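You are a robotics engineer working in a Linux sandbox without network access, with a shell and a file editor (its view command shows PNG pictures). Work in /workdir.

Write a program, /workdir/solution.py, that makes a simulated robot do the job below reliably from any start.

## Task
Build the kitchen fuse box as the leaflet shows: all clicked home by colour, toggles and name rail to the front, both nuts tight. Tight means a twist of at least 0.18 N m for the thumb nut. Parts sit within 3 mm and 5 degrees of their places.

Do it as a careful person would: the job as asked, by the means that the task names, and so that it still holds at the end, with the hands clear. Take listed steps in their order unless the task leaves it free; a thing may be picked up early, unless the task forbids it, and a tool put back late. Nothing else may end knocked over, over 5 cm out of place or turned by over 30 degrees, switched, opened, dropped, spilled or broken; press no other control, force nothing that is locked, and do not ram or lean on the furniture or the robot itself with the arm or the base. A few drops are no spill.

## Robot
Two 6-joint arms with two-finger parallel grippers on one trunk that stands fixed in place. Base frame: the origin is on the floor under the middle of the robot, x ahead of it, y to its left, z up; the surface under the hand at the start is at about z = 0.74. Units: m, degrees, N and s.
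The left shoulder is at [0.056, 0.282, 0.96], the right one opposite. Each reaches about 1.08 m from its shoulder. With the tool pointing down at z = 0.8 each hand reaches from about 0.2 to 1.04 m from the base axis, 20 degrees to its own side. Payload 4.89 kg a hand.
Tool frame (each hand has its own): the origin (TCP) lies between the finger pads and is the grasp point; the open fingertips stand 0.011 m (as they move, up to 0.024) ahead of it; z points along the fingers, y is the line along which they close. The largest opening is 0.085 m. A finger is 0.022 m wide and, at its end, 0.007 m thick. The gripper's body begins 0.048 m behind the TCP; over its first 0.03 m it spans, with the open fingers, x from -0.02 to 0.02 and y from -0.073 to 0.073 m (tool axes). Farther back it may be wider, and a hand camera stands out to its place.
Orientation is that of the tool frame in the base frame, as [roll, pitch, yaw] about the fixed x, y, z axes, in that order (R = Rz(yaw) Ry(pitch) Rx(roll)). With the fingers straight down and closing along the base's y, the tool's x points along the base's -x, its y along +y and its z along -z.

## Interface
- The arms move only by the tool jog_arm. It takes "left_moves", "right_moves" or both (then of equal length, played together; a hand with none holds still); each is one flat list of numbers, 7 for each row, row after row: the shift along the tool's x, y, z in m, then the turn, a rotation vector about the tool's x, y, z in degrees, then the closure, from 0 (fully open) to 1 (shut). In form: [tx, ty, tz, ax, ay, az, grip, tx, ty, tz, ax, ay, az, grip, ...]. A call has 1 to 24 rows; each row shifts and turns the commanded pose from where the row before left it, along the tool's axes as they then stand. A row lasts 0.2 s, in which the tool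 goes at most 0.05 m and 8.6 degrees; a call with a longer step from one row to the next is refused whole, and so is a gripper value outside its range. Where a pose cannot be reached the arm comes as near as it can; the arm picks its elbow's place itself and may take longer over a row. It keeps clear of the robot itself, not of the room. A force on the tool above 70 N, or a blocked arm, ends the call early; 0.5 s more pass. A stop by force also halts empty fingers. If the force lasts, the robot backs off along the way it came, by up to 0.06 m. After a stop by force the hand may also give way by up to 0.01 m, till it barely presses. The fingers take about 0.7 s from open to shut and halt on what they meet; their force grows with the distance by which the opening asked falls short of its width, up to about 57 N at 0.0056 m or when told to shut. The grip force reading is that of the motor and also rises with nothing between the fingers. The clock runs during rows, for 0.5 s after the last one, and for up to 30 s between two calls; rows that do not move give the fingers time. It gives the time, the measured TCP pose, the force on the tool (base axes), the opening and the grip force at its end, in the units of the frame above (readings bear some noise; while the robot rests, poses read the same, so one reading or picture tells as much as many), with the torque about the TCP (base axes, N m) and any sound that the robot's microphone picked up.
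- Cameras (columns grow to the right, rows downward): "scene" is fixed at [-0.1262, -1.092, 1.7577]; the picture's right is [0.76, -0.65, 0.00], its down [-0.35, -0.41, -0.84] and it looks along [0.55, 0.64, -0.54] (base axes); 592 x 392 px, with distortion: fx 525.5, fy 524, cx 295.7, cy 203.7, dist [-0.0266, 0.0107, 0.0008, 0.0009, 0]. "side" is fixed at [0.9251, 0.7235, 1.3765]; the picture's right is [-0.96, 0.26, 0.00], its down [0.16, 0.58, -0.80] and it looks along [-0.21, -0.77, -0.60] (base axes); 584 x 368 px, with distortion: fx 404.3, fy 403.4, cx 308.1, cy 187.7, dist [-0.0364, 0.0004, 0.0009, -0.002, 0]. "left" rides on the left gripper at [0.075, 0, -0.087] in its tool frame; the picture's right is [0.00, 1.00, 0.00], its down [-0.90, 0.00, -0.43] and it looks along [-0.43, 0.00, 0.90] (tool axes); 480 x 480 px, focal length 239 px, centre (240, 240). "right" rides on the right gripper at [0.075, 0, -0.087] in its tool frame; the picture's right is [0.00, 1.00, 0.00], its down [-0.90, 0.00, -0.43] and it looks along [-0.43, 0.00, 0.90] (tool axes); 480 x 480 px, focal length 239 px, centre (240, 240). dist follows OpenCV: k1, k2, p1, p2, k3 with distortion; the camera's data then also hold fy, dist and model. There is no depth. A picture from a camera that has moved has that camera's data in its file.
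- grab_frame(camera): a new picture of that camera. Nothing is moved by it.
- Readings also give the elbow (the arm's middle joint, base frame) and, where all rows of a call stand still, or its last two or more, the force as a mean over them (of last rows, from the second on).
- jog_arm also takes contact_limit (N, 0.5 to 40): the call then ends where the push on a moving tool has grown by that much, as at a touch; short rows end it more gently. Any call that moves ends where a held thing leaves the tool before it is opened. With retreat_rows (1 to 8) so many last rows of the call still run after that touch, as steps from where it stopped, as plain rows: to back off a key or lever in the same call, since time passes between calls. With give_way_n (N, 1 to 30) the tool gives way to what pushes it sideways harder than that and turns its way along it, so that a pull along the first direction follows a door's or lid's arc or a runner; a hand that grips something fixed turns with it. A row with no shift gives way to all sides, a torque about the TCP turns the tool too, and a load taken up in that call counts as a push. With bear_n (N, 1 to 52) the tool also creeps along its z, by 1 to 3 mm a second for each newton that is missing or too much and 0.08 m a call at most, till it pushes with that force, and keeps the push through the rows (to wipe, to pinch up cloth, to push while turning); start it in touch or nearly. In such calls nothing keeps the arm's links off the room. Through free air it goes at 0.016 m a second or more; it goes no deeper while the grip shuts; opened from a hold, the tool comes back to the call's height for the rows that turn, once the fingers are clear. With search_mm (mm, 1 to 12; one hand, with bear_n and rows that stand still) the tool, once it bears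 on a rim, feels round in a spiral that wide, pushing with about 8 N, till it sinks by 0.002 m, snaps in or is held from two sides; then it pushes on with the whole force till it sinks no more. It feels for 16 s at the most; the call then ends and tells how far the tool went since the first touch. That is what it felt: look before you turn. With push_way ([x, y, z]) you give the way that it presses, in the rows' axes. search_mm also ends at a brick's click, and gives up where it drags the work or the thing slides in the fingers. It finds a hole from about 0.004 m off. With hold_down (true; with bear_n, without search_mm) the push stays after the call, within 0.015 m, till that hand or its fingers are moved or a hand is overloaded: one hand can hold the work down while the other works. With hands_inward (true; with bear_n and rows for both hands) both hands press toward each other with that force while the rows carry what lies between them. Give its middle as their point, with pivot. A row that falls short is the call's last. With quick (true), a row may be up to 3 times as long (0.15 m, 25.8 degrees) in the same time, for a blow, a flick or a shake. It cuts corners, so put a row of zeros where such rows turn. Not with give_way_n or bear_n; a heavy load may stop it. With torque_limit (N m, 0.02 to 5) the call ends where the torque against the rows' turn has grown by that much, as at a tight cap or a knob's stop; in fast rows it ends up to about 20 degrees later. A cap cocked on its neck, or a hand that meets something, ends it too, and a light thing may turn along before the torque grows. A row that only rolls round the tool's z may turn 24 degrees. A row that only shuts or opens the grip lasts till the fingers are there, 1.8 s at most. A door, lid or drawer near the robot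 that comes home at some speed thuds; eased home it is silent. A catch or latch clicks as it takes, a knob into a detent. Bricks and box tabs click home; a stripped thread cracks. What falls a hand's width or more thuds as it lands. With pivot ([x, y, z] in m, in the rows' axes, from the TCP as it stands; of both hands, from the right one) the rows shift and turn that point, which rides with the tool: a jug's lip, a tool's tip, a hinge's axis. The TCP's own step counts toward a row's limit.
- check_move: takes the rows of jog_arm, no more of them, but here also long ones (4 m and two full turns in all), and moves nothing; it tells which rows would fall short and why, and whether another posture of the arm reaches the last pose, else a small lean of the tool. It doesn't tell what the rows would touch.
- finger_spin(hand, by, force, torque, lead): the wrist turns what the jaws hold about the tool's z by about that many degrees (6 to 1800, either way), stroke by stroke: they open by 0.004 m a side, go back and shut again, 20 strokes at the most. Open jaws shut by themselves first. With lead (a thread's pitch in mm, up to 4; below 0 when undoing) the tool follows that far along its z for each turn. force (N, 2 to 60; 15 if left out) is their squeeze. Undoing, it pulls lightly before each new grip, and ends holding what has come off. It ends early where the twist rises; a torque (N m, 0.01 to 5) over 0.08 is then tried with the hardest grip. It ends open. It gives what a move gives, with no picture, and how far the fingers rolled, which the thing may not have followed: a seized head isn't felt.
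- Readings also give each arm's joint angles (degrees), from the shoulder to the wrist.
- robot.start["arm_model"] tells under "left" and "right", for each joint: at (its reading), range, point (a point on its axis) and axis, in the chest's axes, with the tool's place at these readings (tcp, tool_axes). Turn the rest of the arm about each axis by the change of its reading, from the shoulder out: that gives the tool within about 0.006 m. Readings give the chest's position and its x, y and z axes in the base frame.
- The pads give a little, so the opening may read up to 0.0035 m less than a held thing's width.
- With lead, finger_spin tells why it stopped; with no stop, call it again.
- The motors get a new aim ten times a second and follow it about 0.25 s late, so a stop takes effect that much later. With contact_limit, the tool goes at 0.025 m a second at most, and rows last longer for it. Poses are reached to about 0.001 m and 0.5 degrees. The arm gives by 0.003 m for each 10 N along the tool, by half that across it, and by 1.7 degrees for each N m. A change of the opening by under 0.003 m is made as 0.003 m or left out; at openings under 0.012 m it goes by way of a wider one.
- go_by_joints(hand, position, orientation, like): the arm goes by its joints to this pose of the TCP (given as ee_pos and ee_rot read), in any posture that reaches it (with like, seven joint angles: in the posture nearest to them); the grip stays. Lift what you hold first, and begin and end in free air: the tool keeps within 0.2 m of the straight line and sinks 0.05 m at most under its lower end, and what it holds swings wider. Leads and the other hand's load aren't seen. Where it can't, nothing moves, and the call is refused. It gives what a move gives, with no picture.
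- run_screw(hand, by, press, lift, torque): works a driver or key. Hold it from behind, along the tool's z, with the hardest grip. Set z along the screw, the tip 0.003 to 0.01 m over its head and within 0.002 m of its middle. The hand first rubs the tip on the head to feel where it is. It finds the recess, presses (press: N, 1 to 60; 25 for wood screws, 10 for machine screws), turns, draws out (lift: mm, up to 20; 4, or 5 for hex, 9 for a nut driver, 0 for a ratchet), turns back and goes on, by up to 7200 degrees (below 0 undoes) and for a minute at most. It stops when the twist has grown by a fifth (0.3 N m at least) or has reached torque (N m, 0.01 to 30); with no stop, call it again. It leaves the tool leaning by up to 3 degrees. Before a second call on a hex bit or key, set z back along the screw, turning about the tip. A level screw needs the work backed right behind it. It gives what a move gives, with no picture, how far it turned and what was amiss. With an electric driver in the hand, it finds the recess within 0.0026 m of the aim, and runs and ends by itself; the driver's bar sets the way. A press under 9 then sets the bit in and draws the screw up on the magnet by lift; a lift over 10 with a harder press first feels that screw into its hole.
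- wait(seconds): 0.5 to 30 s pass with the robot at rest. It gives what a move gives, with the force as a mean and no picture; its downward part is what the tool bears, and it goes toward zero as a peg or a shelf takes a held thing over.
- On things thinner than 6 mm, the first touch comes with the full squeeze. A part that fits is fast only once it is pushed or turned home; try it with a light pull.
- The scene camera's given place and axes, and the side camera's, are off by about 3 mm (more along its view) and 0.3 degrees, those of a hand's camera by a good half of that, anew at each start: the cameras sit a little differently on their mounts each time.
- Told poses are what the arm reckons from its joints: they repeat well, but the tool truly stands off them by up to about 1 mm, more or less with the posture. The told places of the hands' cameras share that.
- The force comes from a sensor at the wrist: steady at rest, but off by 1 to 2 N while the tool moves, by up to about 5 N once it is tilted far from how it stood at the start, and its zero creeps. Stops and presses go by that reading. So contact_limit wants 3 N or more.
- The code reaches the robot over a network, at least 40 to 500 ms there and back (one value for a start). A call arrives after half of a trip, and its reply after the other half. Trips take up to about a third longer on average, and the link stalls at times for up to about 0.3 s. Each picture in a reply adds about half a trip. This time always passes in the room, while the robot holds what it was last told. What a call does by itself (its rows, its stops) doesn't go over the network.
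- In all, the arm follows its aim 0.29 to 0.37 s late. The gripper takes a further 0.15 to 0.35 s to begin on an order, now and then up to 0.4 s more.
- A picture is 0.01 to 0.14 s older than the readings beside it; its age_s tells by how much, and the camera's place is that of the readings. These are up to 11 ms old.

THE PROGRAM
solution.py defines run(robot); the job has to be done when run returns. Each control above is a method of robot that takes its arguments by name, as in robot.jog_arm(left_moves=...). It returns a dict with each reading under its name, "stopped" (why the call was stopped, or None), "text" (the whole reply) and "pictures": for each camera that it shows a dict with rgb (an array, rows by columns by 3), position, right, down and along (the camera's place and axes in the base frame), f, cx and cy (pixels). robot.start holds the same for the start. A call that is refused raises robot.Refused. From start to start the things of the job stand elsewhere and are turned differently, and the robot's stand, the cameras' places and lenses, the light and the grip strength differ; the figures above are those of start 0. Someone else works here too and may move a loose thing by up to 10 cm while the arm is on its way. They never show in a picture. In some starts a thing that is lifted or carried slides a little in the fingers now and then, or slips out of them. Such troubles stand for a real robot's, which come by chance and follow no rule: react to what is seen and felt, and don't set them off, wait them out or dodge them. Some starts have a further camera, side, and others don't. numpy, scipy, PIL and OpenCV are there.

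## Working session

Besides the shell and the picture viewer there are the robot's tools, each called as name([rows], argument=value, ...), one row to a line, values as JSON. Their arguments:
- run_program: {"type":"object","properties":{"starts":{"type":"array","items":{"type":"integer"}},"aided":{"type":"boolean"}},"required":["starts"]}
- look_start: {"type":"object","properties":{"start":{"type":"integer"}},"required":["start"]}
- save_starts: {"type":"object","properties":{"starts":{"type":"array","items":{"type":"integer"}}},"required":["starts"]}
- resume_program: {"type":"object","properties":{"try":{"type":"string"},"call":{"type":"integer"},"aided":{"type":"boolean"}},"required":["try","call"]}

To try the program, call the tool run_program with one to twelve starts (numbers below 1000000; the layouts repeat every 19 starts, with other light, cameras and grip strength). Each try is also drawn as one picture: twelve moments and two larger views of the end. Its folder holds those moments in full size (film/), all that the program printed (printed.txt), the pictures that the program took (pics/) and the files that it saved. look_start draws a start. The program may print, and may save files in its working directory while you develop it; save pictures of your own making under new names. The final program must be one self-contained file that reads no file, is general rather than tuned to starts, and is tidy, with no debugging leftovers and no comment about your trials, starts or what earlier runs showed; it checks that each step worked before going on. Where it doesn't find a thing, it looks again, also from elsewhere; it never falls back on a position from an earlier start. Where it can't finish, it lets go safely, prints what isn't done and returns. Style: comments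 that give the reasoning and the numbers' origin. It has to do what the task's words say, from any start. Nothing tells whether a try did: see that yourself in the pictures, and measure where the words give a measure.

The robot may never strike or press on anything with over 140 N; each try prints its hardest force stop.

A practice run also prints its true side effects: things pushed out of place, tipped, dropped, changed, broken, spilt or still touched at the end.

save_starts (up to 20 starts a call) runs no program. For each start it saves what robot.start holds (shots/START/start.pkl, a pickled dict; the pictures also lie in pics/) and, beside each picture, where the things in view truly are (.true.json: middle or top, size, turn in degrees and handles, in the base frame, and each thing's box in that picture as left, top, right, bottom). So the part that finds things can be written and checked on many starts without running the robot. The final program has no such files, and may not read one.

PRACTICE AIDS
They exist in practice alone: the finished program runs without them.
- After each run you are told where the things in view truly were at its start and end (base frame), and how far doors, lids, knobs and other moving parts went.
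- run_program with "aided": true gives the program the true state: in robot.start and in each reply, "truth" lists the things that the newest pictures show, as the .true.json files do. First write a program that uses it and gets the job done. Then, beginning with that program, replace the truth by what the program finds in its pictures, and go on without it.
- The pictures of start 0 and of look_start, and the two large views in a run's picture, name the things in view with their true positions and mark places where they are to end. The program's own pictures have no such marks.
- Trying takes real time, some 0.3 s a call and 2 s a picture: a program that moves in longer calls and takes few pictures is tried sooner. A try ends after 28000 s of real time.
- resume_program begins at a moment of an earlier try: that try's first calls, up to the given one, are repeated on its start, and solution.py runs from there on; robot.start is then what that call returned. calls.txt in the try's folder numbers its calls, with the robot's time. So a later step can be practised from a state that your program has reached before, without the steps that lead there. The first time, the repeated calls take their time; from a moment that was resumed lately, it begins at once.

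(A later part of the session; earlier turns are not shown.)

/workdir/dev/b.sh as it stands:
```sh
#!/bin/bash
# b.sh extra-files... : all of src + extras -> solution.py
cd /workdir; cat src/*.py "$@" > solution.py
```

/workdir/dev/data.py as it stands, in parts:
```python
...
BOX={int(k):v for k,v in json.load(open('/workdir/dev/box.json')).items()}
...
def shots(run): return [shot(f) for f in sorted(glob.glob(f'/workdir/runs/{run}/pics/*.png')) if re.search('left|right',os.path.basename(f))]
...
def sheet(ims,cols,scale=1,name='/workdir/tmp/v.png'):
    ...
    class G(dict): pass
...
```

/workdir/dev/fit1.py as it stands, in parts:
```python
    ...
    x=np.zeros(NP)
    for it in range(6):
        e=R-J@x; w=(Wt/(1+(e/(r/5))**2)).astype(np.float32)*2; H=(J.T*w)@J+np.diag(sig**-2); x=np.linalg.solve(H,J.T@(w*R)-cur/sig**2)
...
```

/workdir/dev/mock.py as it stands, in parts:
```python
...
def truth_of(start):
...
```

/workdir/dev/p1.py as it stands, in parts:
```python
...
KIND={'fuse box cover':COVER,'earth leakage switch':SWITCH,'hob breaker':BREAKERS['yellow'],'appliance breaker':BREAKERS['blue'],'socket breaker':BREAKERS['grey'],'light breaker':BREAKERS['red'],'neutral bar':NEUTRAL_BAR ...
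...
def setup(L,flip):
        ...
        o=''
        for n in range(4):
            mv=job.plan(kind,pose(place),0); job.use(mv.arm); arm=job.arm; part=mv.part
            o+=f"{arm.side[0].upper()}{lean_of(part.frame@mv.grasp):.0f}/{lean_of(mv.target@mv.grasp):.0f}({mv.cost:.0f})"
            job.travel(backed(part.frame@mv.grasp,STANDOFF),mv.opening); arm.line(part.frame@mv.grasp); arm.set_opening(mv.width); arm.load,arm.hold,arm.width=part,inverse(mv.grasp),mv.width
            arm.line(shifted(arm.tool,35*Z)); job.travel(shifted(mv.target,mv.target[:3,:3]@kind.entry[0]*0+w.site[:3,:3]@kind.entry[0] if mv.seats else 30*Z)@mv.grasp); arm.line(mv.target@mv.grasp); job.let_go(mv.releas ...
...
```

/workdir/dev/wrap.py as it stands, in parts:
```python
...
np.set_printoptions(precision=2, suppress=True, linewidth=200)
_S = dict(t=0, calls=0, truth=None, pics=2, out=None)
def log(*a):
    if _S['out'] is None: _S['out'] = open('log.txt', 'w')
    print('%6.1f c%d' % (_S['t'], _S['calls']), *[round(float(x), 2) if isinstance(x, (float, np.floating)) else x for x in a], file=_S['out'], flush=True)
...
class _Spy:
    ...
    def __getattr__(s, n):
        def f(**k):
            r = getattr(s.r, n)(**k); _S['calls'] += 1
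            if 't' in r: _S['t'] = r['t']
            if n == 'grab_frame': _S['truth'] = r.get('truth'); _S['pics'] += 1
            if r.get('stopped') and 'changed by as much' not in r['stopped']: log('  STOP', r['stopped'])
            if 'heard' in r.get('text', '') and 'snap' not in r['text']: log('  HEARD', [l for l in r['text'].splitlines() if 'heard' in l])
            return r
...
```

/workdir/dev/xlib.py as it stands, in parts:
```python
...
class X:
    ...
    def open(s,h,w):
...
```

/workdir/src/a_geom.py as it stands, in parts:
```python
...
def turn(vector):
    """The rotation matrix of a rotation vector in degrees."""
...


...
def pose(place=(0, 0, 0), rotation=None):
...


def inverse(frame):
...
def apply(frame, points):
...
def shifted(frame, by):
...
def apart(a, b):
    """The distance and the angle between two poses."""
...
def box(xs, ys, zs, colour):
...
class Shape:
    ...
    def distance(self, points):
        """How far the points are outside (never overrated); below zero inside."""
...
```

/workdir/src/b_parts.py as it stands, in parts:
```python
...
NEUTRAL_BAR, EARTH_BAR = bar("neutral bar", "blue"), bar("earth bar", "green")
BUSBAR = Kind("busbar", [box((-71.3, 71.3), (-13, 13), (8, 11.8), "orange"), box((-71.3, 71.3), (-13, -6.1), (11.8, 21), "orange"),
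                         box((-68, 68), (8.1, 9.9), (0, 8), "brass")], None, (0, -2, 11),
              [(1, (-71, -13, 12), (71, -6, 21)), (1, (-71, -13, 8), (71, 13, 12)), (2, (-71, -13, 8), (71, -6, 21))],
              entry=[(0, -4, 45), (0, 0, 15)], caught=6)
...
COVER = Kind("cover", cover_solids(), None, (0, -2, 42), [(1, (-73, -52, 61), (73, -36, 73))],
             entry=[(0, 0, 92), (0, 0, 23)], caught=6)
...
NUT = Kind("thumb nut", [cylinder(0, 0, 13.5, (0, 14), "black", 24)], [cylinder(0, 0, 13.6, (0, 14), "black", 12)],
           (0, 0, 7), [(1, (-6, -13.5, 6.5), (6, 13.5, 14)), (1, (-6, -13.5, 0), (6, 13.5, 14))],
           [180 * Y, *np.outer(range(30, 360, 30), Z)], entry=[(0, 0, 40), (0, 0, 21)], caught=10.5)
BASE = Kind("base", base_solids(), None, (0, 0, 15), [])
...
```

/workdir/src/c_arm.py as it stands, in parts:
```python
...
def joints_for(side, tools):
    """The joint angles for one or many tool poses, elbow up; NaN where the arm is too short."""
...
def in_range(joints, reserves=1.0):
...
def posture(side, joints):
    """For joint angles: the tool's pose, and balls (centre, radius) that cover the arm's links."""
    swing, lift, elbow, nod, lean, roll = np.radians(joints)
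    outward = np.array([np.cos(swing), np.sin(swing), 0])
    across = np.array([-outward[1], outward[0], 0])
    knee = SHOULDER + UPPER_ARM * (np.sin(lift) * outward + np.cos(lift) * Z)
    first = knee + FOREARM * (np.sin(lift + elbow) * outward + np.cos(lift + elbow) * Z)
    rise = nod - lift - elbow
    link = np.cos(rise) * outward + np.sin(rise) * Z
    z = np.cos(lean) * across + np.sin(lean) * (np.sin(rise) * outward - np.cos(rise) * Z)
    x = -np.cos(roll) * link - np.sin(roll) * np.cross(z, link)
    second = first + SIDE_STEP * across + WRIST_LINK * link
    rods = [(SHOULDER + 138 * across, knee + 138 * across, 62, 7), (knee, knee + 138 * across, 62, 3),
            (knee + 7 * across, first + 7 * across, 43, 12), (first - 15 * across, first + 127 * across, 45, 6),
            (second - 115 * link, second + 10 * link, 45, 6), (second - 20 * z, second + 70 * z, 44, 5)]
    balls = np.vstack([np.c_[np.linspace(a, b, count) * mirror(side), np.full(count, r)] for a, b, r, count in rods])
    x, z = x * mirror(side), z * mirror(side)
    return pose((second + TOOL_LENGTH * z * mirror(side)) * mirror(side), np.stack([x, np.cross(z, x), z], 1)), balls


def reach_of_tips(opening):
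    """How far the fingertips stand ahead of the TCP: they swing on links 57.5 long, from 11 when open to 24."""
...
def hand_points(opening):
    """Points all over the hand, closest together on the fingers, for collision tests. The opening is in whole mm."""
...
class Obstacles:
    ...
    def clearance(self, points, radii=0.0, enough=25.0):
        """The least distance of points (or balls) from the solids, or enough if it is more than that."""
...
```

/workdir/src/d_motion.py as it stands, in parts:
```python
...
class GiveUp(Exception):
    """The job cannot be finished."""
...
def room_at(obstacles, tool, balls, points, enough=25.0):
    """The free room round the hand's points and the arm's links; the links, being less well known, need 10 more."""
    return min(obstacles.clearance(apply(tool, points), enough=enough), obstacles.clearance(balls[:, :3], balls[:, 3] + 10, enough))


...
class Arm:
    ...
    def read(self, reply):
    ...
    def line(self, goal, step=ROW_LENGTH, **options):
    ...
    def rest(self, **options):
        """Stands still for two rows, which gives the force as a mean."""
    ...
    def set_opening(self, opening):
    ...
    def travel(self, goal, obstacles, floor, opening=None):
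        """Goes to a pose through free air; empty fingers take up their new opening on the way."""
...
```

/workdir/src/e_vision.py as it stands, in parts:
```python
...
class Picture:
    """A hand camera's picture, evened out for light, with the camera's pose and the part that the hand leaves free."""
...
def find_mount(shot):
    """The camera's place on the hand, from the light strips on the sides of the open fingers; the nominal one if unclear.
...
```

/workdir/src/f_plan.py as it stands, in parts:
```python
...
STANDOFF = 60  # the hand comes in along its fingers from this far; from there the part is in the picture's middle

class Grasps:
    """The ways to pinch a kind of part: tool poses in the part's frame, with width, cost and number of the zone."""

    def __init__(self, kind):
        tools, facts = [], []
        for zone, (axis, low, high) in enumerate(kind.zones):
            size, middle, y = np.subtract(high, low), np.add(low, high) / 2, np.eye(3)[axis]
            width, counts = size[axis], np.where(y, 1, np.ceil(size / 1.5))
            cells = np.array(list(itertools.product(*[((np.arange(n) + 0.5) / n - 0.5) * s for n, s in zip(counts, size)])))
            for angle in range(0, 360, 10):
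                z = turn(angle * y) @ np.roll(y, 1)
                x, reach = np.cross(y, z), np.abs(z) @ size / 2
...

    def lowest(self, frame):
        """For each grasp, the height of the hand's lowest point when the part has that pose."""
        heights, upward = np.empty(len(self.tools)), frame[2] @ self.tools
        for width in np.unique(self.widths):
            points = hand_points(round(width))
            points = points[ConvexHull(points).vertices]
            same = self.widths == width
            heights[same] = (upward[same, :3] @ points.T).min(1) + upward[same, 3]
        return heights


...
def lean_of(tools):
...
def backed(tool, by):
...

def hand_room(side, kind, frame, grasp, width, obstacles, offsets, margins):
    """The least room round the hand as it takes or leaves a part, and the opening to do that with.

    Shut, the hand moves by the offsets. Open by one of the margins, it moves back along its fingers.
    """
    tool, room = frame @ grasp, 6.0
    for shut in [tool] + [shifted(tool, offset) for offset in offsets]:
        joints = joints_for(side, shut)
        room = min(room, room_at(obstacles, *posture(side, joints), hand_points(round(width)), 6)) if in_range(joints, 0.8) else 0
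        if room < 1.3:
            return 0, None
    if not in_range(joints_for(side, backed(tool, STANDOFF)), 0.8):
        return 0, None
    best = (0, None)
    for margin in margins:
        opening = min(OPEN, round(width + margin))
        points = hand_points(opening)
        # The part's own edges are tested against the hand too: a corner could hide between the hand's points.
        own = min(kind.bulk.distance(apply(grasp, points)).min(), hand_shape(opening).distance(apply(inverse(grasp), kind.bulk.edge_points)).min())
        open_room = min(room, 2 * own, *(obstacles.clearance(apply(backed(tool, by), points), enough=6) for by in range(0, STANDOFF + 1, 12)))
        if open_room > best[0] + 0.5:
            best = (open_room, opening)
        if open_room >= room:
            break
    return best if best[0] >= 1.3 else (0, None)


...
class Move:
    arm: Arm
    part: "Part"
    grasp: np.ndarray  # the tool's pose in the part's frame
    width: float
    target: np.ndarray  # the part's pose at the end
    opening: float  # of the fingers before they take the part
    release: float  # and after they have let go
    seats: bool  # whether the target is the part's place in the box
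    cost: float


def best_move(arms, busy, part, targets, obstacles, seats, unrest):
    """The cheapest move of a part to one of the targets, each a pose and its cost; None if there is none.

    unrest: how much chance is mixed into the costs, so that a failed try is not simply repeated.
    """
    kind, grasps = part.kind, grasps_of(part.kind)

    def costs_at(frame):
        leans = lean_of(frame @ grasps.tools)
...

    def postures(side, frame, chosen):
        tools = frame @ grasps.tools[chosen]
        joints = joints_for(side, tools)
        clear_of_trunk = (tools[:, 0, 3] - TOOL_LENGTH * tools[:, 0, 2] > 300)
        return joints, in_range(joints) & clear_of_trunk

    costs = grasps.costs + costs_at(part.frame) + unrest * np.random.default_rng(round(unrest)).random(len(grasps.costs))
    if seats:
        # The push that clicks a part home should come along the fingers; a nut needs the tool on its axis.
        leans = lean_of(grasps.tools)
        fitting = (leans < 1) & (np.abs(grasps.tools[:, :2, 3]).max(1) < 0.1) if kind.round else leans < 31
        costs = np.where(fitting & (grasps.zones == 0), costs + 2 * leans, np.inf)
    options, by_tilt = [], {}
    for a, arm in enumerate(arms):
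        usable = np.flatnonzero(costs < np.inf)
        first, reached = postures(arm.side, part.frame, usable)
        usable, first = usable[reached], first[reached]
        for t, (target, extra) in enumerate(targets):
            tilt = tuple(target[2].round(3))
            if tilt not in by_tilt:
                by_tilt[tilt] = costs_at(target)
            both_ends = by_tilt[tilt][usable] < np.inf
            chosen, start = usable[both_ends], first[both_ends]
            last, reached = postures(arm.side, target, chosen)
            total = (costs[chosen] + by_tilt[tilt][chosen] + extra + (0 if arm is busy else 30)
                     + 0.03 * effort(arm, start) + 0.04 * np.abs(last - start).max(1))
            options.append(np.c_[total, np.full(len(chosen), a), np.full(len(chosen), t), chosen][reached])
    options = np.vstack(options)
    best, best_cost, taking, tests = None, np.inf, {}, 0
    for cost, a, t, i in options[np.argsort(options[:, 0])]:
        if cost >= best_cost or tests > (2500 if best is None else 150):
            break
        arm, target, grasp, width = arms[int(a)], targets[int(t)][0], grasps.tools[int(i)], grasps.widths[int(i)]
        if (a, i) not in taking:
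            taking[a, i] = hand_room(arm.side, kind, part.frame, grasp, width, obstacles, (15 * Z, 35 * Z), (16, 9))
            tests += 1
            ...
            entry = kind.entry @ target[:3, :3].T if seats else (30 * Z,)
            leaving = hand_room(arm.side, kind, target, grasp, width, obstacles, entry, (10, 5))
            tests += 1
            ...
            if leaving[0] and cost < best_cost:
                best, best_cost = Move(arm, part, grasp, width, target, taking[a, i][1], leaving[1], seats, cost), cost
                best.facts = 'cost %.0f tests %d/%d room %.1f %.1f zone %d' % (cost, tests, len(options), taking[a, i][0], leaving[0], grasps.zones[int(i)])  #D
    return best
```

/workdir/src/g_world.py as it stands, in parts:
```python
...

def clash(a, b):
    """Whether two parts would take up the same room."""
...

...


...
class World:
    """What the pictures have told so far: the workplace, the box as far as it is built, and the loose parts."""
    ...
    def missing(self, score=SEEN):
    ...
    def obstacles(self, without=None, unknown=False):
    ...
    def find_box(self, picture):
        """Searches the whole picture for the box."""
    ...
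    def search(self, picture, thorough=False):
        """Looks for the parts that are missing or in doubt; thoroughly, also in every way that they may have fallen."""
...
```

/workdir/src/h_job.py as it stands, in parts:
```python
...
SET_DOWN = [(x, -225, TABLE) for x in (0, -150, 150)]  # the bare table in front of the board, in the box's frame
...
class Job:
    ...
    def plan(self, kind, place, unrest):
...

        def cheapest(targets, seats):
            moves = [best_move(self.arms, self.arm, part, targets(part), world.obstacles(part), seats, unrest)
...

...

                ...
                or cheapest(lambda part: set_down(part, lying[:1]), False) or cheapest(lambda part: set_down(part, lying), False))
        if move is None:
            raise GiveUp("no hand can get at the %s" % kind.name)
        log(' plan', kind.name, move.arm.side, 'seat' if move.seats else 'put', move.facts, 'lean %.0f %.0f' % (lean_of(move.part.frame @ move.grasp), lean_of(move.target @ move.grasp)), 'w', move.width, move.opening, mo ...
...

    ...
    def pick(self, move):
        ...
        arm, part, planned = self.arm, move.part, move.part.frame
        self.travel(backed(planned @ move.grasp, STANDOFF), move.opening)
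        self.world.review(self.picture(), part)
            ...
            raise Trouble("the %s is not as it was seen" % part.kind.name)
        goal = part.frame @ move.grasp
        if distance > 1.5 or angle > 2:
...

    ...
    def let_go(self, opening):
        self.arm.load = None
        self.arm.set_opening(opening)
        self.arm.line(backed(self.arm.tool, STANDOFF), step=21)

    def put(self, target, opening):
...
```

View /workdir/shots/9/pics/000_scene.png

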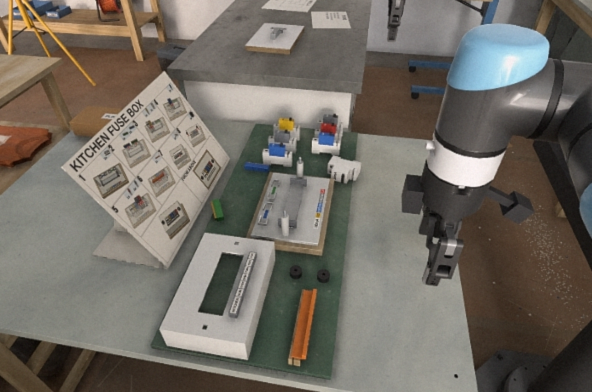

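```bash
cd /workdir; python - <<'E'
import re
s=open('src/f_plan.py').read()
s=s.replace('''    def lowest(self, frame):''','''    def skewed(self, frame, yaw, tilt):
        """The grasps, turned about the fingertips: round the vertical, and so that one finger stands higher."""
        tools, reach = frame @ self.tools, reach_of_tips(self.widths)[:, None]
        tips = tools[:, :3, 3] + reach * tools[:, :3, 2]
        tools[:, :3, :3] = turn(yaw * Z) @ tools[:, :3, :3] @ turn(tilt * X)
        tools[:, :3, 3] = tips - reach * tools[:, :3, 2]
        return inverse(frame) @ tools

    def lowest(self, frame):''')
s=s.replace('''    grasp: np.ndarray  # the tool's pose in the part's frame
''','''    approach: np.ndarray  # the tool's pose in the part's frame before the fingers shut
    grasp: np.ndarray  # and after
''')
s=s.replace('''def best_move(arms, busy, part, targets, obstacles, seats, unrest):''','''# Where no hand can come square to a part, it comes askew, and the shutting fingers turn the part.
SKEWS = sorted(itertools.product((0, -10, 10, -20, 20, -32, 32, -45, 45), (0, -10, 10, -20, 20)),
               key=lambda skew: abs(skew[0]) + 1.5 * abs(skew[1]))[1:]


def best_move(arms, busy, part, targets, obstacles, seats, unrest, skew):''')
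s=s.replace('''    def postures(side, frame, chosen):
        tools = frame @ grasps.tools[chosen]
        joints''','''    def postures(side, tools):
        joints''')
s=s.replace('''    if seats:
        # The push''','''    # Askew, the pads meet a part at places that lie apart; more than 26 mm would take those off the pads.
    approaches = grasps.skewed(part.frame, *skew)
    costs[grasps.widths * np.sin(np.radians(np.hypot(skew[0], 3 * skew[1]).clip(0, 90))) > 26] = np.inf
    if seats:
        # The push''')
s=s.replace("postures(arm.side, part.frame, usable)","postures(arm.side, part.frame @ approaches[usable])").replace("postures(arm.side, target, chosen)","postures(arm.side, target @ grasps.tools[chosen])")
s=s.replace('''        arm, target, grasp, width = arms[int(a)], targets[int(t)][0], grasps.tools[int(i)], grasps.widths[int(i)]
''','''        arm, target, approach, grasp, width = arms[int(a)], targets[int(t)][0], approaches[int(i)], grasps.tools[int(i)], grasps.widths[int(i)]
''')
s=s.replace("hand_room(arm.side, kind, part.frame, grasp, width, obstacles, (15 * Z, 35 * Z), (16, 9))","hand_room(arm.side, kind, part.frame, approach, width, obstacles, (15 * Z, 35 * Z),\n                                     (16, 9, 26, 38) if any(skew) else (16, 9))")
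s=s.replace("Move(arm, part, grasp, width,","Move(arm, part, approach, grasp, width,")
s=s.replace("'cost %.0f tests","str(skew) + ' cost %.0f tests")
open('src/f_plan.py','w').write(s)

s=open('src/c_arm.py').read()
s=s.replace("(knee + 7 * across, first + 7 * across, 43, 12), (first - 15 * across, first + 127 * across, 45, 6),","(knee + 7 * across, first + 7 * across, 41, 16), (first - 5 * across, first + 127 * across, 42, 8),")
s=s.replace("(second - 115 * link, second + 10 * link, 45, 6), (second - 20 * z, second + 70 * z, 44, 5)]","(second - 112 * link, second + 10 * link, 42, 8), (second - 20 * z, second + 70 * z, 42, 6)]")
open('src/c_arm.py','w').write(s)
s=open('src/d_motion.py').read()
s=s.replace("need 10 more","need 5 more").replace("balls[:, 3] + 10","balls[:, 3] + 5")
open('src/d_motion.py','w').write(s)

s=open('src/h_job.py').read()
a=s.index("        def cheapest(targets, seats):"); b=s.index("        if move is None:\n            raise GiveUp(\"no hand")
s=s[:a]+'''        def cheapest(parts, targets, seats=False, skew=(0, 0)):
            moves = [best_move(self.arms, self.arm, part, targets(part), world.obstacles(part), seats, unrest, skew) for part in parts]
            return min((move for move in moves if move), key=lambda move: move.cost, default=None)

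        def home(part):
            return [(world.box.frame @ place @ twin, 0) for twin in kind.twins if twin[2, 2] > 0]

        def set_down(part, count=None):
            """Poses on the bare table; the farther a rest is from upright, the more moves it will take yet."""
            others = [p.frame[:2, 3] for p in world.parts if p is not part]
            spots = [s for s in apply(world.site, SET_DOWN) if all(np.linalg.norm(s[:2] - other) > 120 for other in others)]
            rests = part.kind.rests[part.kind is BUSBAR:][:count]  # the busbar stands upright only in its rest
            return [(pose(spot, turn(yaw * Z)) @ rest, 0.04 * np.linalg.norm(spot - part.frame[:3, 3]) + 60 * (1 - rest[2, 2]))
                    for spot in spots for yaw in ((90, 270) if part.kind is COVER else range(0, 360, 30)) for rest in rests]

        def choices():
            wanted = [part for part in world.parts if part.kind is kind]
            yield cheapest(wanted, home, seats=True)
            yield cheapest(wanted, lambda part: set_down(part, 1))
            yield cheapest(wanted, set_down)
            for skew in SKEWS:
                yield cheapest(wanted, set_down, skew=skew)
            # Last of all, a neighbour that hems the part in is taken away.
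            for other in sorted(world.parts, key=lambda other: apart(other.frame, wanted[0].frame)[0])[1:4]:
                if apart(other.frame, wanted[0].frame)[0] < other.kind.shape.radius + kind.shape.radius + 40:
                    yield cheapest([other], set_down)

        move = next((move for move in choices() if move), None)
'''+s[b:]
s=s.replace("self.travel(backed(planned @ move.grasp, STANDOFF), move.opening)","self.travel(backed(planned @ move.approach, STANDOFF), move.opening)").replace("goal = part.frame @ move.grasp","goal = part.frame @ move.approach")
open('src/h_job.py','w').write(s)
s=open('dev/p1.py').read()
s=s.replace("job.travel(backed(part.frame@mv.grasp,STANDOFF),mv.opening); arm.line(part.frame@mv.grasp)","job.travel(backed(part.frame@mv.approach,STANDOFF),mv.opening); arm.line(part.frame@mv.approach)")
s=s.replace("""({mv.cost:.0f})\"""","""({mv.cost:.0f})\"+(mv.facts.split(')')[0]+')' if not mv.facts.startswith('(0, 0)') else '')+('' if part.kind is kind else '!'+part.kind.name)""").replace("range(4):","range(6):")
open('dev/p1.py','w').write(s)
E
cd dev; export OMP_NUM_THREADS=1 OPENBLAS_NUM_THREADS=1; timeout 550 python p1.py 1,7,9,18 | sed 's/0\/0//g'
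```

```text
1 0 t=247 cpu=8 R40/50(116)R(30) L(135)L60/30(96)L(23) L60/30(139) R(54) R(20) R(22) R(20) R(37) R(22) L(52) L(22) L(29) L(31)
1 1 t=272 cpu=5 R(103)R60/30(96)R(30) L(134)L40/50(98)L(22) R30/60(124)R(19) R(21) R(20) R(22) R(20) R(37) R(22) L(52) L(22) L(30) L(31)
7 0 t=283 cpu=6 R40/40(164)R30/60(108)L(52) L10/10(109)(-10, 0)L40/50(99)L(22) L(96)L40/50(67)L(13) R10/10(80) R10/10(46) R(37) R(21) R(38) R(23) L(52) L(22) L(30) L(31)
7 1 t=267 cpu=5 R40/40(164)R40/50(99)L(51) L10/10(112)(-10, 0)L40/50(98)L(22) L30/60(128)L(17) R10/10(80) R10/10(46) R(37) R(21) R(38) R(23) L(52) L(22) L(30) L(31)
9 0 t=313 cpu=18 R10/10(134)(-10, 0)R40/50(99)R10/10(48) R40/40(153)R60/30(98)R(23) R40/50(73)R(18) R(21) R(20) R(21) R(20) R(37) R(21) R10/10(64) L10/10(82) L(44)L(29)L(29)L(29)L(29)L(29)FAIL R(62)
9 1 t=301 cpu=18 R10/10(134)(-10, 0)R40/50(99)R10/10(49) R40/40(155)R60/30(95)R(22) R60/30(135) R(24) R(20) R(21) R(20) R(40) R(21) R10/10(64) L10/10(82) L(44)L(29)L(29)L(29)L(29)L(29)FAIL R(62)
18 0 t=50 cpu=5 R30/30(146)R40/50(99)R20/20(74) EXC GiveUp('no hand can get at the earth bar')
18 1 t=277 cpu=5 R30/30(146)R60/30(97)R20/20(75) L40/40(202)(-10, 0)L40/50(98)R(73) R60/30(135) R(21) R(20) R(22) R(20) R(37) R(21) L(53) L(22) L(30) R(62)
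```

```bash
cd /workdir/dev; export OMP_NUM_THREADS=1 OPENBLAS_NUM_THREADS=1; cat > p3.py <<'E'
from p1 import *
for L,kind,flip in ((18,EARTH_BAR,0),(18,EARTH_BAR,1),(9,EARTH_BAR,0)):
    m,job=setup(L,flip); w=job.world; w.parts=[p for p in w.parts if p.kind is not NEUTRAL_BAR]; part=[p for p in w.parts if p.kind is kind][0]; G=grasps_of(kind); ob=w.obstacles(part)
    free=G.lowest(part.frame)>apply(part.frame,kind.bulk.corners)[:,2].min()+1.3
    for side in('left','right'):
      for yaw in (0,-10,10,-20,20,-32,32,-45,45,-55,55):
        A=G.skewed(part.frame,yaw,0); T=part.frame@A; ok=free&in_range(joints_for(side,T))&(lean_of(T)<82)
        c=collections.defaultdict(list)
        for i in np.flatnonzero(ok):
            r=hand_room(side,kind,part.frame,A[i],G.widths[i],ob,(15*Z,35*Z),(16,9,26,38)); t,b=posture(side,joints_for(side,T[i]))
            c[int(G.zones[i]),round(lean_of(T[i]))].append((r[0],ob.clearance(b[:,:3],b[:,3])))
        if c: print(L,flip,side,yaw,*[f'{k}:{sum(x[0]>0 for x in v)}/{len(v)} r{max(x[0] for x in v):.1f} b{max(x[1] for x in v):.0f}' for k,v in sorted(c.items())])
E
python p3.py
```

```text
18 0 left -10 (1, 50):0/9 r0.0 b0
18 0 left -20 (1, 40):0/4 r0.0 b12 (1, 50):0/11 r0.0 b1
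18 0 left 20 (2, 50):0/4 r0.0 b8 (2, 60):0/4 r0.0 b-23
18 0 left -32 (1, 40):0/8 r0.0 b21 (1, 50):0/11 r0.0 b1
18 0 left 32 (2, 40):0/14 r0.0 b25 (2, 50):0/22 r0.0 b7 (2, 60):0/11 r0.0 b-12
18 0 left -45 (1, 40):0/8 r0.0 b25 (1, 50):0/22 r0.0 b4 (1, 60):0/12 r0.0 b-15
18 0 left 45 (2, 40):0/26 r0.0 b25 (2, 50):0/22 r0.0 b8 (2, 60):0/11 r0.0 b-17
18 0 left -55 (1, 50):0/14 r0.0 b1 (1, 60):0/9 r0.0 b-17
18 0 left 55 (2, 40):0/26 r0.0 b25 (2, 50):0/18 r0.0 b12
18 0 right 20 (1, 50):0/1 r0.0 b-16
18 0 right 32 (1, 60):0/1 r0.0 b-26
18 0 right -55 (2, 50):0/22 r0.0 b-14 (2, 60):0/11 r0.0 b-22
18 1 left -10 (1, 40):1/2 r1.6 b13 (1, 50):0/14 r0.0 b-0
18 1 left -20 (1, 40):0/8 r0.0 b15 (1, 50):0/11 r0.0 b2
18 1 left 20 (2, 50):0/4 r0.0 b8 (2, 60):0/4 r0.0 b-23
18 1 left -32 (1, 40):0/8 r0.0 b21 (1, 50):0/11 r0.0 b4
18 1 left 32 (2, 40):0/14 r0.0 b25 (2, 50):0/22 r0.0 b7 (2, 60):0/11 r0.0 b-12
18 1 left -45 (1, 40):0/14 r0.0 b25 (1, 50):0/22 r0.0 b4 (1, 60):0/12 r0.0 b-15
18 1 left 45 (2, 40):2/26 r2.5 b25 (2, 50):0/22 r0.0 b8 (2, 60):0/11 r0.0 b-17
18 1 left -55 (1, 40):0/2 r0.0 b25 (1, 50):0/16 r0.0 b5 (1, 60):0/12 r0.0 b-15
18 1 left 55 (2, 40):0/26 r0.0 b25 (2, 50):0/18 r0.0 b12
18 1 right 10 (1, 50):0/2 r0.0 b-12
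18 1 right 20 (1, 50):0/3 r0.0 b-12
18 1 right 32 (1, 50):0/2 r0.0 b-20 (1, 60):0/4 r0.0 b-22
18 1 right -55 (2, 50):0/22 r0.0 b-14 (2, 60):0/11 r0.0 b-22
9 0 left 32 (2, 50):0/1 r0.0 b4
9 0 right 0 (1, 40):6/24 r2.9 b8 (1, 50):0/22 r0.0 b-3 (1, 60):0/12 r0.0 b-18
9 0 right -10 (1, 40):0/12 r0.0 b6 (1, 50):0/11 r0.0 b2
9 0 right 10 (1, 40):0/16 r0.0 b4 (1, 50):0/22 r0.0 b-16 (1, 60):0/12 r0.0 b-30
9 0 right -20 (1, 40):0/9 r0.0 b6 (1, 50):0/11 r0.0 b-2
9 0 right 20 (1, 40):6/8 r3.6 b9 (1, 50):0/22 r0.0 b-19 (1, 60):0/12 r0.0 b-30
9 0 right -32 (1, 40):2/8 r1.6 b7 (1, 50):0/18 r0.0 b-15 (1, 60):0/12 r0.0 b-19
9 0 right 32 (1, 60):0/1 r0.0 b-26
9 0 right 55 (2, 40):8/26 r2.8 b13 (2, 50):0/22 r0.0 b-2 (2, 60):0/11 r0.0 b-15
```

```bash
cd /workdir/dev; export OMP_NUM_THREADS=1 OPENBLAS_NUM_THREADS=1; cat > p4.py <<'E'
from p1 import *
L,kind,flip=18,EARTH_BAR,0
m,job=setup(L,flip); w=job.world; w.parts=[p for p in w.parts if p.kind is not NEUTRAL_BAR]; part=[p for p in w.parts if p.kind is kind][0]; G=grasps_of(kind); ob=w.obstacles(part)
free=G.lowest(part.frame)>apply(part.frame,kind.bulk.corners)[:,2].min()+1.3; side='left'
for yaw in(-20,32,45):
    A=G.skewed(part.frame,yaw,0); T=part.frame@A; ok=free&in_range(joints_for(side,T))&(lean_of(T)<45)
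    for i in np.flatnonzero(ok)[::2]:
        wd=G.widths[i]; op=min(85,round(wd+26))
        print(yaw,round(lean_of(T[i])),'elbow',[joints_for(side,shifted(T[i],k*Z))[2].round() for k in(0,15,35)],'shut %.1f'%ob.clearance(apply(T[i],hand_points(round(wd)))),'open',np.array([ob.clearance(apply(backed(T[i],b),hand_points(op))) for b in(0,30,60)]),'own %.1f'%kind.bulk.distance(apply(A[i],hand_points(op))).min(),'roll',joints_for(side,T[i])[5].round())
E
python p4.py | sed 's/np.float64//g'
```

```text
-20 40 elbow [(18.0), (19.0), (20.0)] shut -0.4 open [-0.8  1.1 -4.6] own 5.3 roll 2.0
-20 40 elbow [(15.0), (16.0), (17.0)] shut 1.0 open [-0.3  3.  -1.3] own 4.8 roll 2.0
32 40 elbow [(21.0), (21.0), (22.0)] shut -0.9 open [-0.9 -0.8  0.3] own 5.2 roll 145.0
32 40 elbow [(18.0), (19.0), (19.0)] shut -0.5 open [-0.5  0.1  4.1] own 2.8 roll 145.0
32 40 elbow [(18.0), (18.0), (19.0)] shut -1.3 open [-1.3  1.1  4.5] own 2.7 roll 145.0
32 40 elbow [(16.0), (17.0), (17.0)] shut -0.2 open [-0.2  1.6  8.5] own 1.1 roll 145.0
32 40 elbow [(16.0), (16.0), (17.0)] shut -1.4 open [-1.4  1.7  7.4] own 1.1 roll 145.0
32 40 elbow [(14.0), (15.0), (15.0)] shut 0.0 open [ 0.   4.8 11.3] own 1.1 roll 146.0
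32 40 elbow [(13.0), (14.0), (15.0)] shut -1.1 open [-1.1  5.3 12.3] own 1.1 roll 146.0
45 40 elbow [(29.0), (29.0), (30.0)] shut -0.9 open [-0.9 -1.3  1.5] own 4.6 roll 158.0
45 40 elbow [(27.0), (27.0), (28.0)] shut 0.3 open [ 1.7 -0.5  7.5] own 0.4 roll 158.0
45 40 elbow [(27.0), (27.0), (28.0)] shut 0.1 open [ 1.8 -0.5  7.1] own 0.4 roll 158.0
45 40 elbow [(25.0), (26.0), (26.0)] shut 1.8 open [ 1.8  0.9 11.1] own -1.6 roll 159.0
45 40 elbow [(25.0), (26.0), (26.0)] shut 1.7 open [ 3.  -0.3 12.1] own -2.5 roll 159.0
45 40 elbow [(24.0), (24.0), (25.0)] shut 1.5 open [ 1.5  1.2 15. ] own -2.7 roll 159.0
45 40 elbow [(23.0), (24.0), (25.0)] shut 0.5 open [ 0.5  1.8 13.8] own -2.7 roll 159.0
45 40 elbow [(22.0), (23.0), (23.0)] shut 1.0 open [ 1.   4.9 15.3] own -2.7 roll 159.0
45 40 elbow [(22.0), (22.0), (23.0)] shut 1.9 open [ 1.9  3.7 14.1] own -2.7 roll 159.0
45 40 elbow [(20.0), (21.0), (21.0)] shut 2.5 open [ 4.6  6.3 14.4] own -2.7 roll 159.0
45 40 elbow [(20.0), (20.0), (21.0)] shut 1.3 open [ 3.5  7.3 14.9] own -2.7 roll 159.0
45 40 elbow [(17.0), (18.0), (18.0)] shut 2.9 open [ 5.  13.7 18.2] own -2.7 roll 160.0
45 40 elbow [(16.0), (17.0), (18.0)] shut 1.8 open [ 3.9 14.7 17.1] own -2.7 roll 160.0
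```

```bash
cd /workdir/dev; export OMP_NUM_THREADS=1 OPENBLAS_NUM_THREADS=1; cat > p4.py <<'E'
from p1 import *
L,kind,flip=18,EARTH_BAR,0
m,job=setup(L,flip); w=job.world; w.parts=[p for p in w.parts if p.kind is not NEUTRAL_BAR]; part=[p for p in w.parts if p.kind is kind][0]; G=grasps_of(kind); ob=w.obstacles(part)
free=G.lowest(part.frame)>apply(part.frame,kind.bulk.corners)[:,2].min()+1.3; side='left'
def worst(T,op):
    P=apply(T,hand_points(op)); d=[ob.clearance(p[None]) for p in P]; q=np.argmin(d); return '%.1f'%d[q],hand_points(op)[q],apply(inverse(w.site),P[q])
for yaw in(-20,32):
    A=G.skewed(part.frame,yaw,0); T=part.frame@A; ok=free&in_range(joints_for(side,T))&(lean_of(T)<45)
    for i in np.flatnonzero(ok)[:4]:
        wd=G.widths[i]; op=min(85,round(wd+26))
        print(yaw,*worst(T[i],round(wd)),'|',*worst(T[i],op),'|',*worst(backed(T[i],60),op))
E
python p4.py | sed 's/np.float64//g'; cd ..; python - <<'E'
import cv2
a=cv2.imread('shots/18/pics/000_scene.png'); cv2.imwrite('tmp/v.png',cv2.resize(a[80:390,30:400],None,fx=2.2,fy=2.2,interpolation=cv2.INTER_CUBIC))
E
```

```text
-20 -0.4 [ 88. -17. -79.] [-87.2  53.2  25.1] | -0.8 [ 13.   75.7 -39.5] [-160.7  153.5   43.1] | -4.6 [ 94.  -17.  -92.5] [-98.    2.5  77.6]
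-20 2.2 [ 88. -17. -79.] [-87.6  56.2  27.7] | -0.4 [ 13.   75.7 -39.5] [-161.1  156.5   45.6] | -2.2 [ 94.  -17.  -92.5] [-98.4   5.5  80.1]
-20 1.0 [ 88. -17. -79.] [-87.8  57.2  26.5] | -0.3 [ 13.   75.7 -39.5] [-161.2  157.5   44.5] | -1.3 [ 94.  -17.  -92.5] [-98.6   6.5  79. ]
-20 -0.1 [ 88. -17. -79.] [-87.9  58.1  25.4] | -0.1 [ 13.   75.7 -39.5] [-161.4  158.4   43.3] | -0.3 [ 94.  -17.  -92.5] [-98.7   7.4  77.8]
32 -0.9 [-57.    8.1 -90. ] [-181.4   97.7   60.1] | -0.9 [-57.    8.1 -90. ] [-181.4   97.7   60.1] | 0.3 [-11.  -28.4   7. ] [-159.7  163.7   61.3]
32 -1.2 [ 62.   -5.7 -93. ] [-187.4   95.9   59.2] | -1.2 [ 62.   -5.7 -93. ] [-187.4   95.9   59.2] | 2.5 [11.  27.3  4.1] [-160.4  161.6   63.5]
32 -0.5 [-57.    8.1 -90. ] [-174.    98.7   60.5] | -0.5 [-57.    8.1 -90. ] [-174.    98.7   60.5] | 4.1 [ -8.  -34.6   5. ] [-155.5  170.1   65.1]
32 -1.4 [ 62.   -5.7 -93. ] [-180.    96.9   59.6] | -1.4 [ 62.   -5.7 -93. ] [-180.    96.9   59.6] | 5.1 [11.  27.3  1.2] [-154.4  161.5   66.1]
```

View /workdir/tmp/v.png

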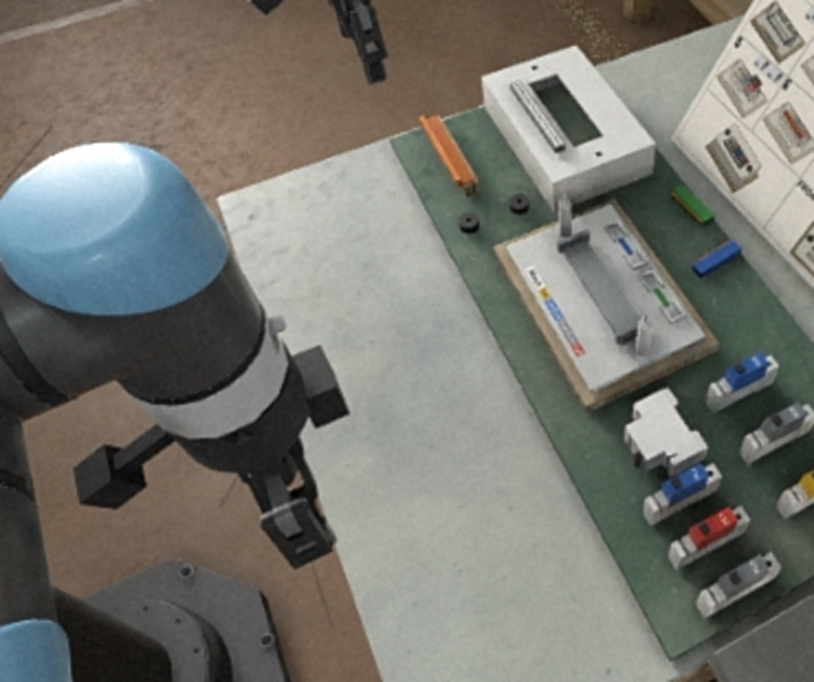

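```bash
cd /workdir; python - <<'E'
s=open('src/f_plan.py').read()
s=s.replace("def hand_room(side, kind, frame, grasp, width, obstacles, offsets, margins):","def hand_room(side, kind, frame, grasp, width, obstacles, offsets, margins, retreat):")
s=s.replace("Open by one of the margins, it moves back along its fingers.","Open by one of the margins, it moves back along its fingers by the retreat.")
s=s.replace("joints_for(side, backed(tool, STANDOFF)), 0.8)","joints_for(side, backed(tool, retreat)), 0.8)").replace("for by in range(0, STANDOFF + 1, 12)","for by in range(0, retreat + 1, 10)")
s=s.replace("if any(skew) else (16, 9))","if any(skew) else (16, 9), STANDOFF)").replace("entry, (10, 5))","entry, (10, 5), RETREAT)")
s=s.replace("\n\n\nclass Grasps","\nRETREAT = 30  # and goes back at least this far when it has let go\n\n\nclass Grasps")
open('src/f_plan.py','w').write(s)
s=open('src/b_parts.py').read()
s=s.replace("entry=[(0, 0, 40), (0, 0, 21)], caught=10.5","entry=[(0, 0, 27), (0, 0, 18)], caught=10.5")
open('src/b_parts.py','w').write(s)
s=open('src/h_job.py').read()
s=s.replace('''        self.arm.load = None
        self.arm.set_opening(opening)
        self.arm.line(backed(self.arm.tool, STANDOFF), step=21)
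''','''        self.arm.load = None
        self.arm.set_opening(opening)
        self.arm.line(backed(self.arm.tool, RETREAT), step=16)
''')
s=s.replace('''            for other in sorted(world.parts, key=lambda other: apart(other.frame, wanted[0].frame)[0])[1:4]:
                if apart(other.frame, wanted[0].frame)[0] < other.kind.shape.radius + kind.shape.radius + 40:
                    yield cheapest([other], set_down)
''','''            gaps = {other: separation(wanted[0], other) for other in world.parts if other not in wanted and other.kind is not NUT}
            for other in sorted(gaps, key=gaps.get):
                if gaps[other] < 100:
                    yield cheapest([other], set_down)
''')
open('src/h_job.py','w').write(s)
s=open('src/g_world.py').read()
s=s.replace('''def clash(a, b):''','''def separation(a, b):
    return b.kind.bulk.distance(apply(inverse(b.frame) @ a.frame, a.kind.bulk.edge_points)).min()


def clash(a, b):''')
open('src/g_world.py','w').write(s)
E
cd dev; export OMP_NUM_THREADS=1 OPENBLAS_NUM_THREADS=1; timeout 550 python p1.py 9,18,13 | sed 's/0\/0//g'
```

```text
9 0 t=276 cpu=9 R10/10(132)(-10, 0)R40/50(99)R10/10(48) R40/40(153)R60/30(98)R(23) R40/50(73)R(18) R(21) R(20) R(21) R(20) R(36) R(21) L(58) L10/10(51) L(31) R(61)
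9 1 t=264 cpu=5 R10/10(132)(-10, 0)R40/50(99)R10/10(49) R40/40(155)R60/30(95)R(22) R60/30(135) R(24) R(20) R(21) R(20) R(40) R(21) L(58) L10/10(51) L(31) R(61)
18 0 t=317 cpu=10 R30/30(146)R40/50(99)R20/20(74) L(65)!coverL50/50(194)(20, 0)L30/60(107)R10/10(116) R20/70(99)R(25) R(24) R(20) R(22) R(20) R(40) R(21) L(53) L(25) L(30) R(62)
18 1 t=280 cpu=5 R30/30(146)R60/30(98)R20/20(75) L40/40(202)(-10, 0)L40/50(98)R(56) R60/30(135) R(21) R(20) R(22) R(20) R(37) R(21) L(53) L(22) L(30) R(62)
13 0 t=271 cpu=5 R20/20(128)R60/30(98)R10/10(48) L30/30(178)L40/50(99)L10/10(49) L10/10(39) R(54) R(20) R(22) R(20) R(37) R(21) L(53) L(22) L(30) R(62)
13 1 t=253 cpu=4 L40/50(143)L(22) L30/30(150)L60/30(99)L10/10(48) L10/10(39) R(54) R(20) R(22) R(20) R(37) R(21) L(53) L(22) L(30) R(62)
```

```bash
cd /workdir/dev; export OMP_NUM_THREADS=1 OPENBLAS_NUM_THREADS=1; cat > w1.py <<'E'
from p1 import *
for s in map(int,sys.argv[1].split(',')):
    S=shots(f'007_start{s}'); M={p['side']:find_mount(p) for p in S[:2]}; w=World(); t=time.time()
    P=[Picture(p,M[p['side']],85) for p in S]
    w.find_box(P[2]); w.site=w.box.frame; out=f'{s} box {w.box.score:.2f} {w.box.frame[:2,3]-BOX[s%19]}'
    for k in (3,4,5,9):
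        if w.missing(SURE): w.search(P[k])
        out+=f' m{sum(w.missing().values())}/{sum(w.missing(SURE).values())}'
    T=[(KIND[t['name']],np.array(t['centre'])*1000) for t in truth_of(s%19) if t['name'] in KIND]
    for p in w.parts:
        d=min(np.linalg.norm(apply(p.frame,p.kind.shape.middle)-c) for k,c in T if k is p.kind)
        if d>4 or p.score<SURE: out+=f' [{p.kind.name} {p.score:.2f} d{d:.0f}]'
    print(out,[k.name for k in w.missing()],'%.0fs'%(time.time()-t),flush=True)
E
(python w1.py 19,20,23,24,25,26 & python w1.py 27,28,30,33,35,36; wait)
```

```text
19 box 0.81 [0.9 0.7] m7/7 m4/4 m4/4 m1/2 [busbar 0.48 d25] ['cover'] 5s
27 box 0.78 [1.4 1.3] m6/7 m4/4 m4/4 m0/1 [busbar 0.58 d11] [] 5s
20 box 0.84 [-0.6  0.7] m7/7 m5/5 m5/5 m2/2 ['earth bar', 'busbar'] 5s
28 box 0.79 [-1.8 -0.6] m6/7 m5/5 m2/3 m1/1 ['busbar'] 6s
23 box 0.81 [-0.4 -1.9] m6/6 m5/5 m4/5 m1/1 ['busbar'] 5s
30 box 0.81 [-0.8 -2.2] m7/7 m5/5 m2/2 m0/0 [busbar 0.64 d9] [] 6s
24 box 0.79 [-0.1 -2.2] m7/7 m6/6 m5/5 m3/3 ['earth bar', 'busbar', 'cover'] 6s
33 box 0.73 [ 1.3 -1.1] m7/8 m6/8 m5/8 m5/6 [neutral bar 0.56 d2] ['earth leakage switch', 'yellow breaker', 'grey breaker', 'busbar', 'cover'] 7s
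25 box 0.79 [0.9 0.2] m7/7 m6/6 m3/3 m2/2 ['earth leakage switch', 'busbar'] 7s
35 box 0.79 [ 0.5 -1.4] m5/5 m4/4 m1/2 m1/1 [earth leakage switch 0.73 d6] ['grey breaker'] 5s
26 box 0.77 [-0.2 -1.2] m6/6 m5/5 m5/5 m1/1 ['cover'] 5s
36 box 0.80 [ 2.2 -1.1] m6/6 m5/5 m5/5 m2/3 [earth bar 0.46 d15] ['busbar', 'cover'] 5s
```

```bash
cd /workdir/dev; python - <<'E'
from data import *
ims=[]
for s in (24,33):
    S=shots(f'007_start{s}'); ims+=[S[k]['rgb'][:400] for k in (2,3,4,5,9)]
sheet(ims,5,0.7)
E
```

```text
(no output)
```

View /workdir/tmp/v.png

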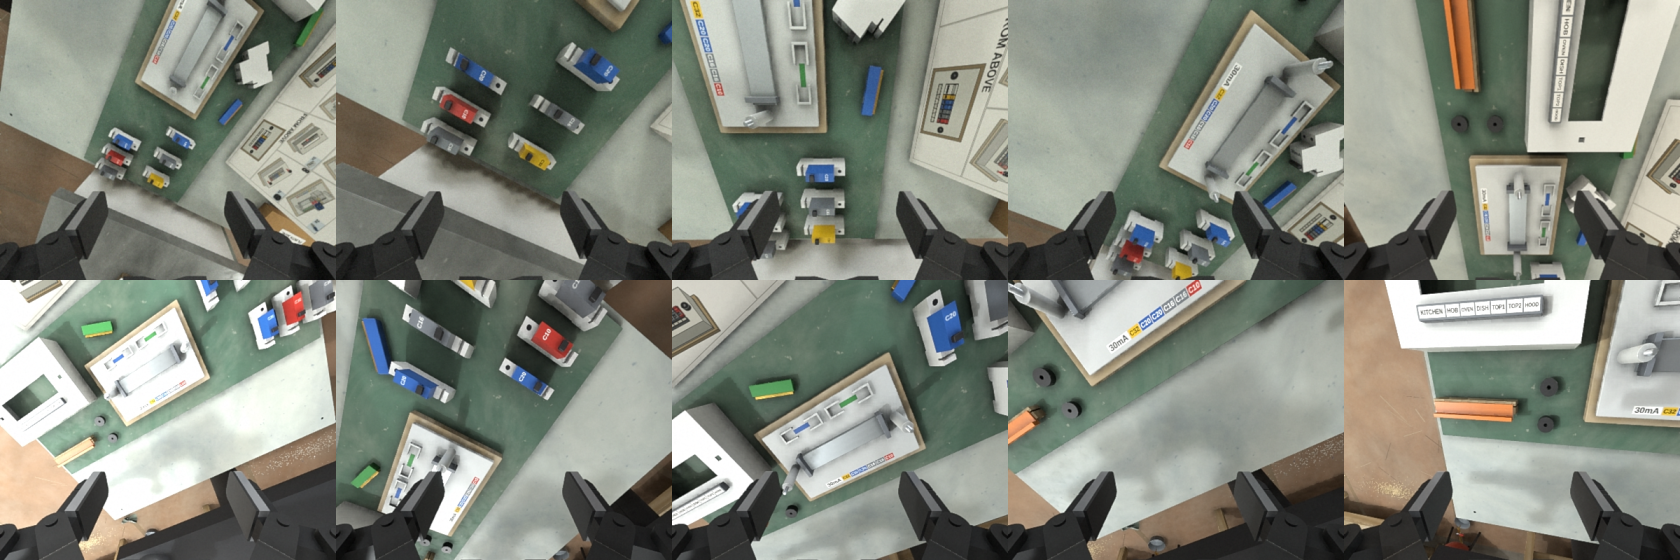

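```bash
cd /workdir; python - <<'E'
s=open('dev/wrap.py').read()
s=s.replace("    if _S['out'] is None:","    if a[0] == 'TROUBLE': _S['tr'] = _S.get('tr', 0) + 1\n    if _S['out'] is None:")
s=s.replace("            r = getattr(s.r, n)(**k);","            if _S['t'] > _LIMIT or _S.get('tr', 0) > 7: raise SystemError('dev limit')\n            r = getattr(s.r, n)(**k);")
s=s.replace("_S = dict(","_LIMIT = 1100\n_S = dict(")
open('dev/wrap.py','w').write(s)
E
sed -i 's/_LIMIT = 1100/_LIMIT = 130/' dev/wrap.py; dev/b.sh dev/wrap.py; python -c "
import ast;ast.parse(open('solution.py').read())"
```

```text
(no output)
```

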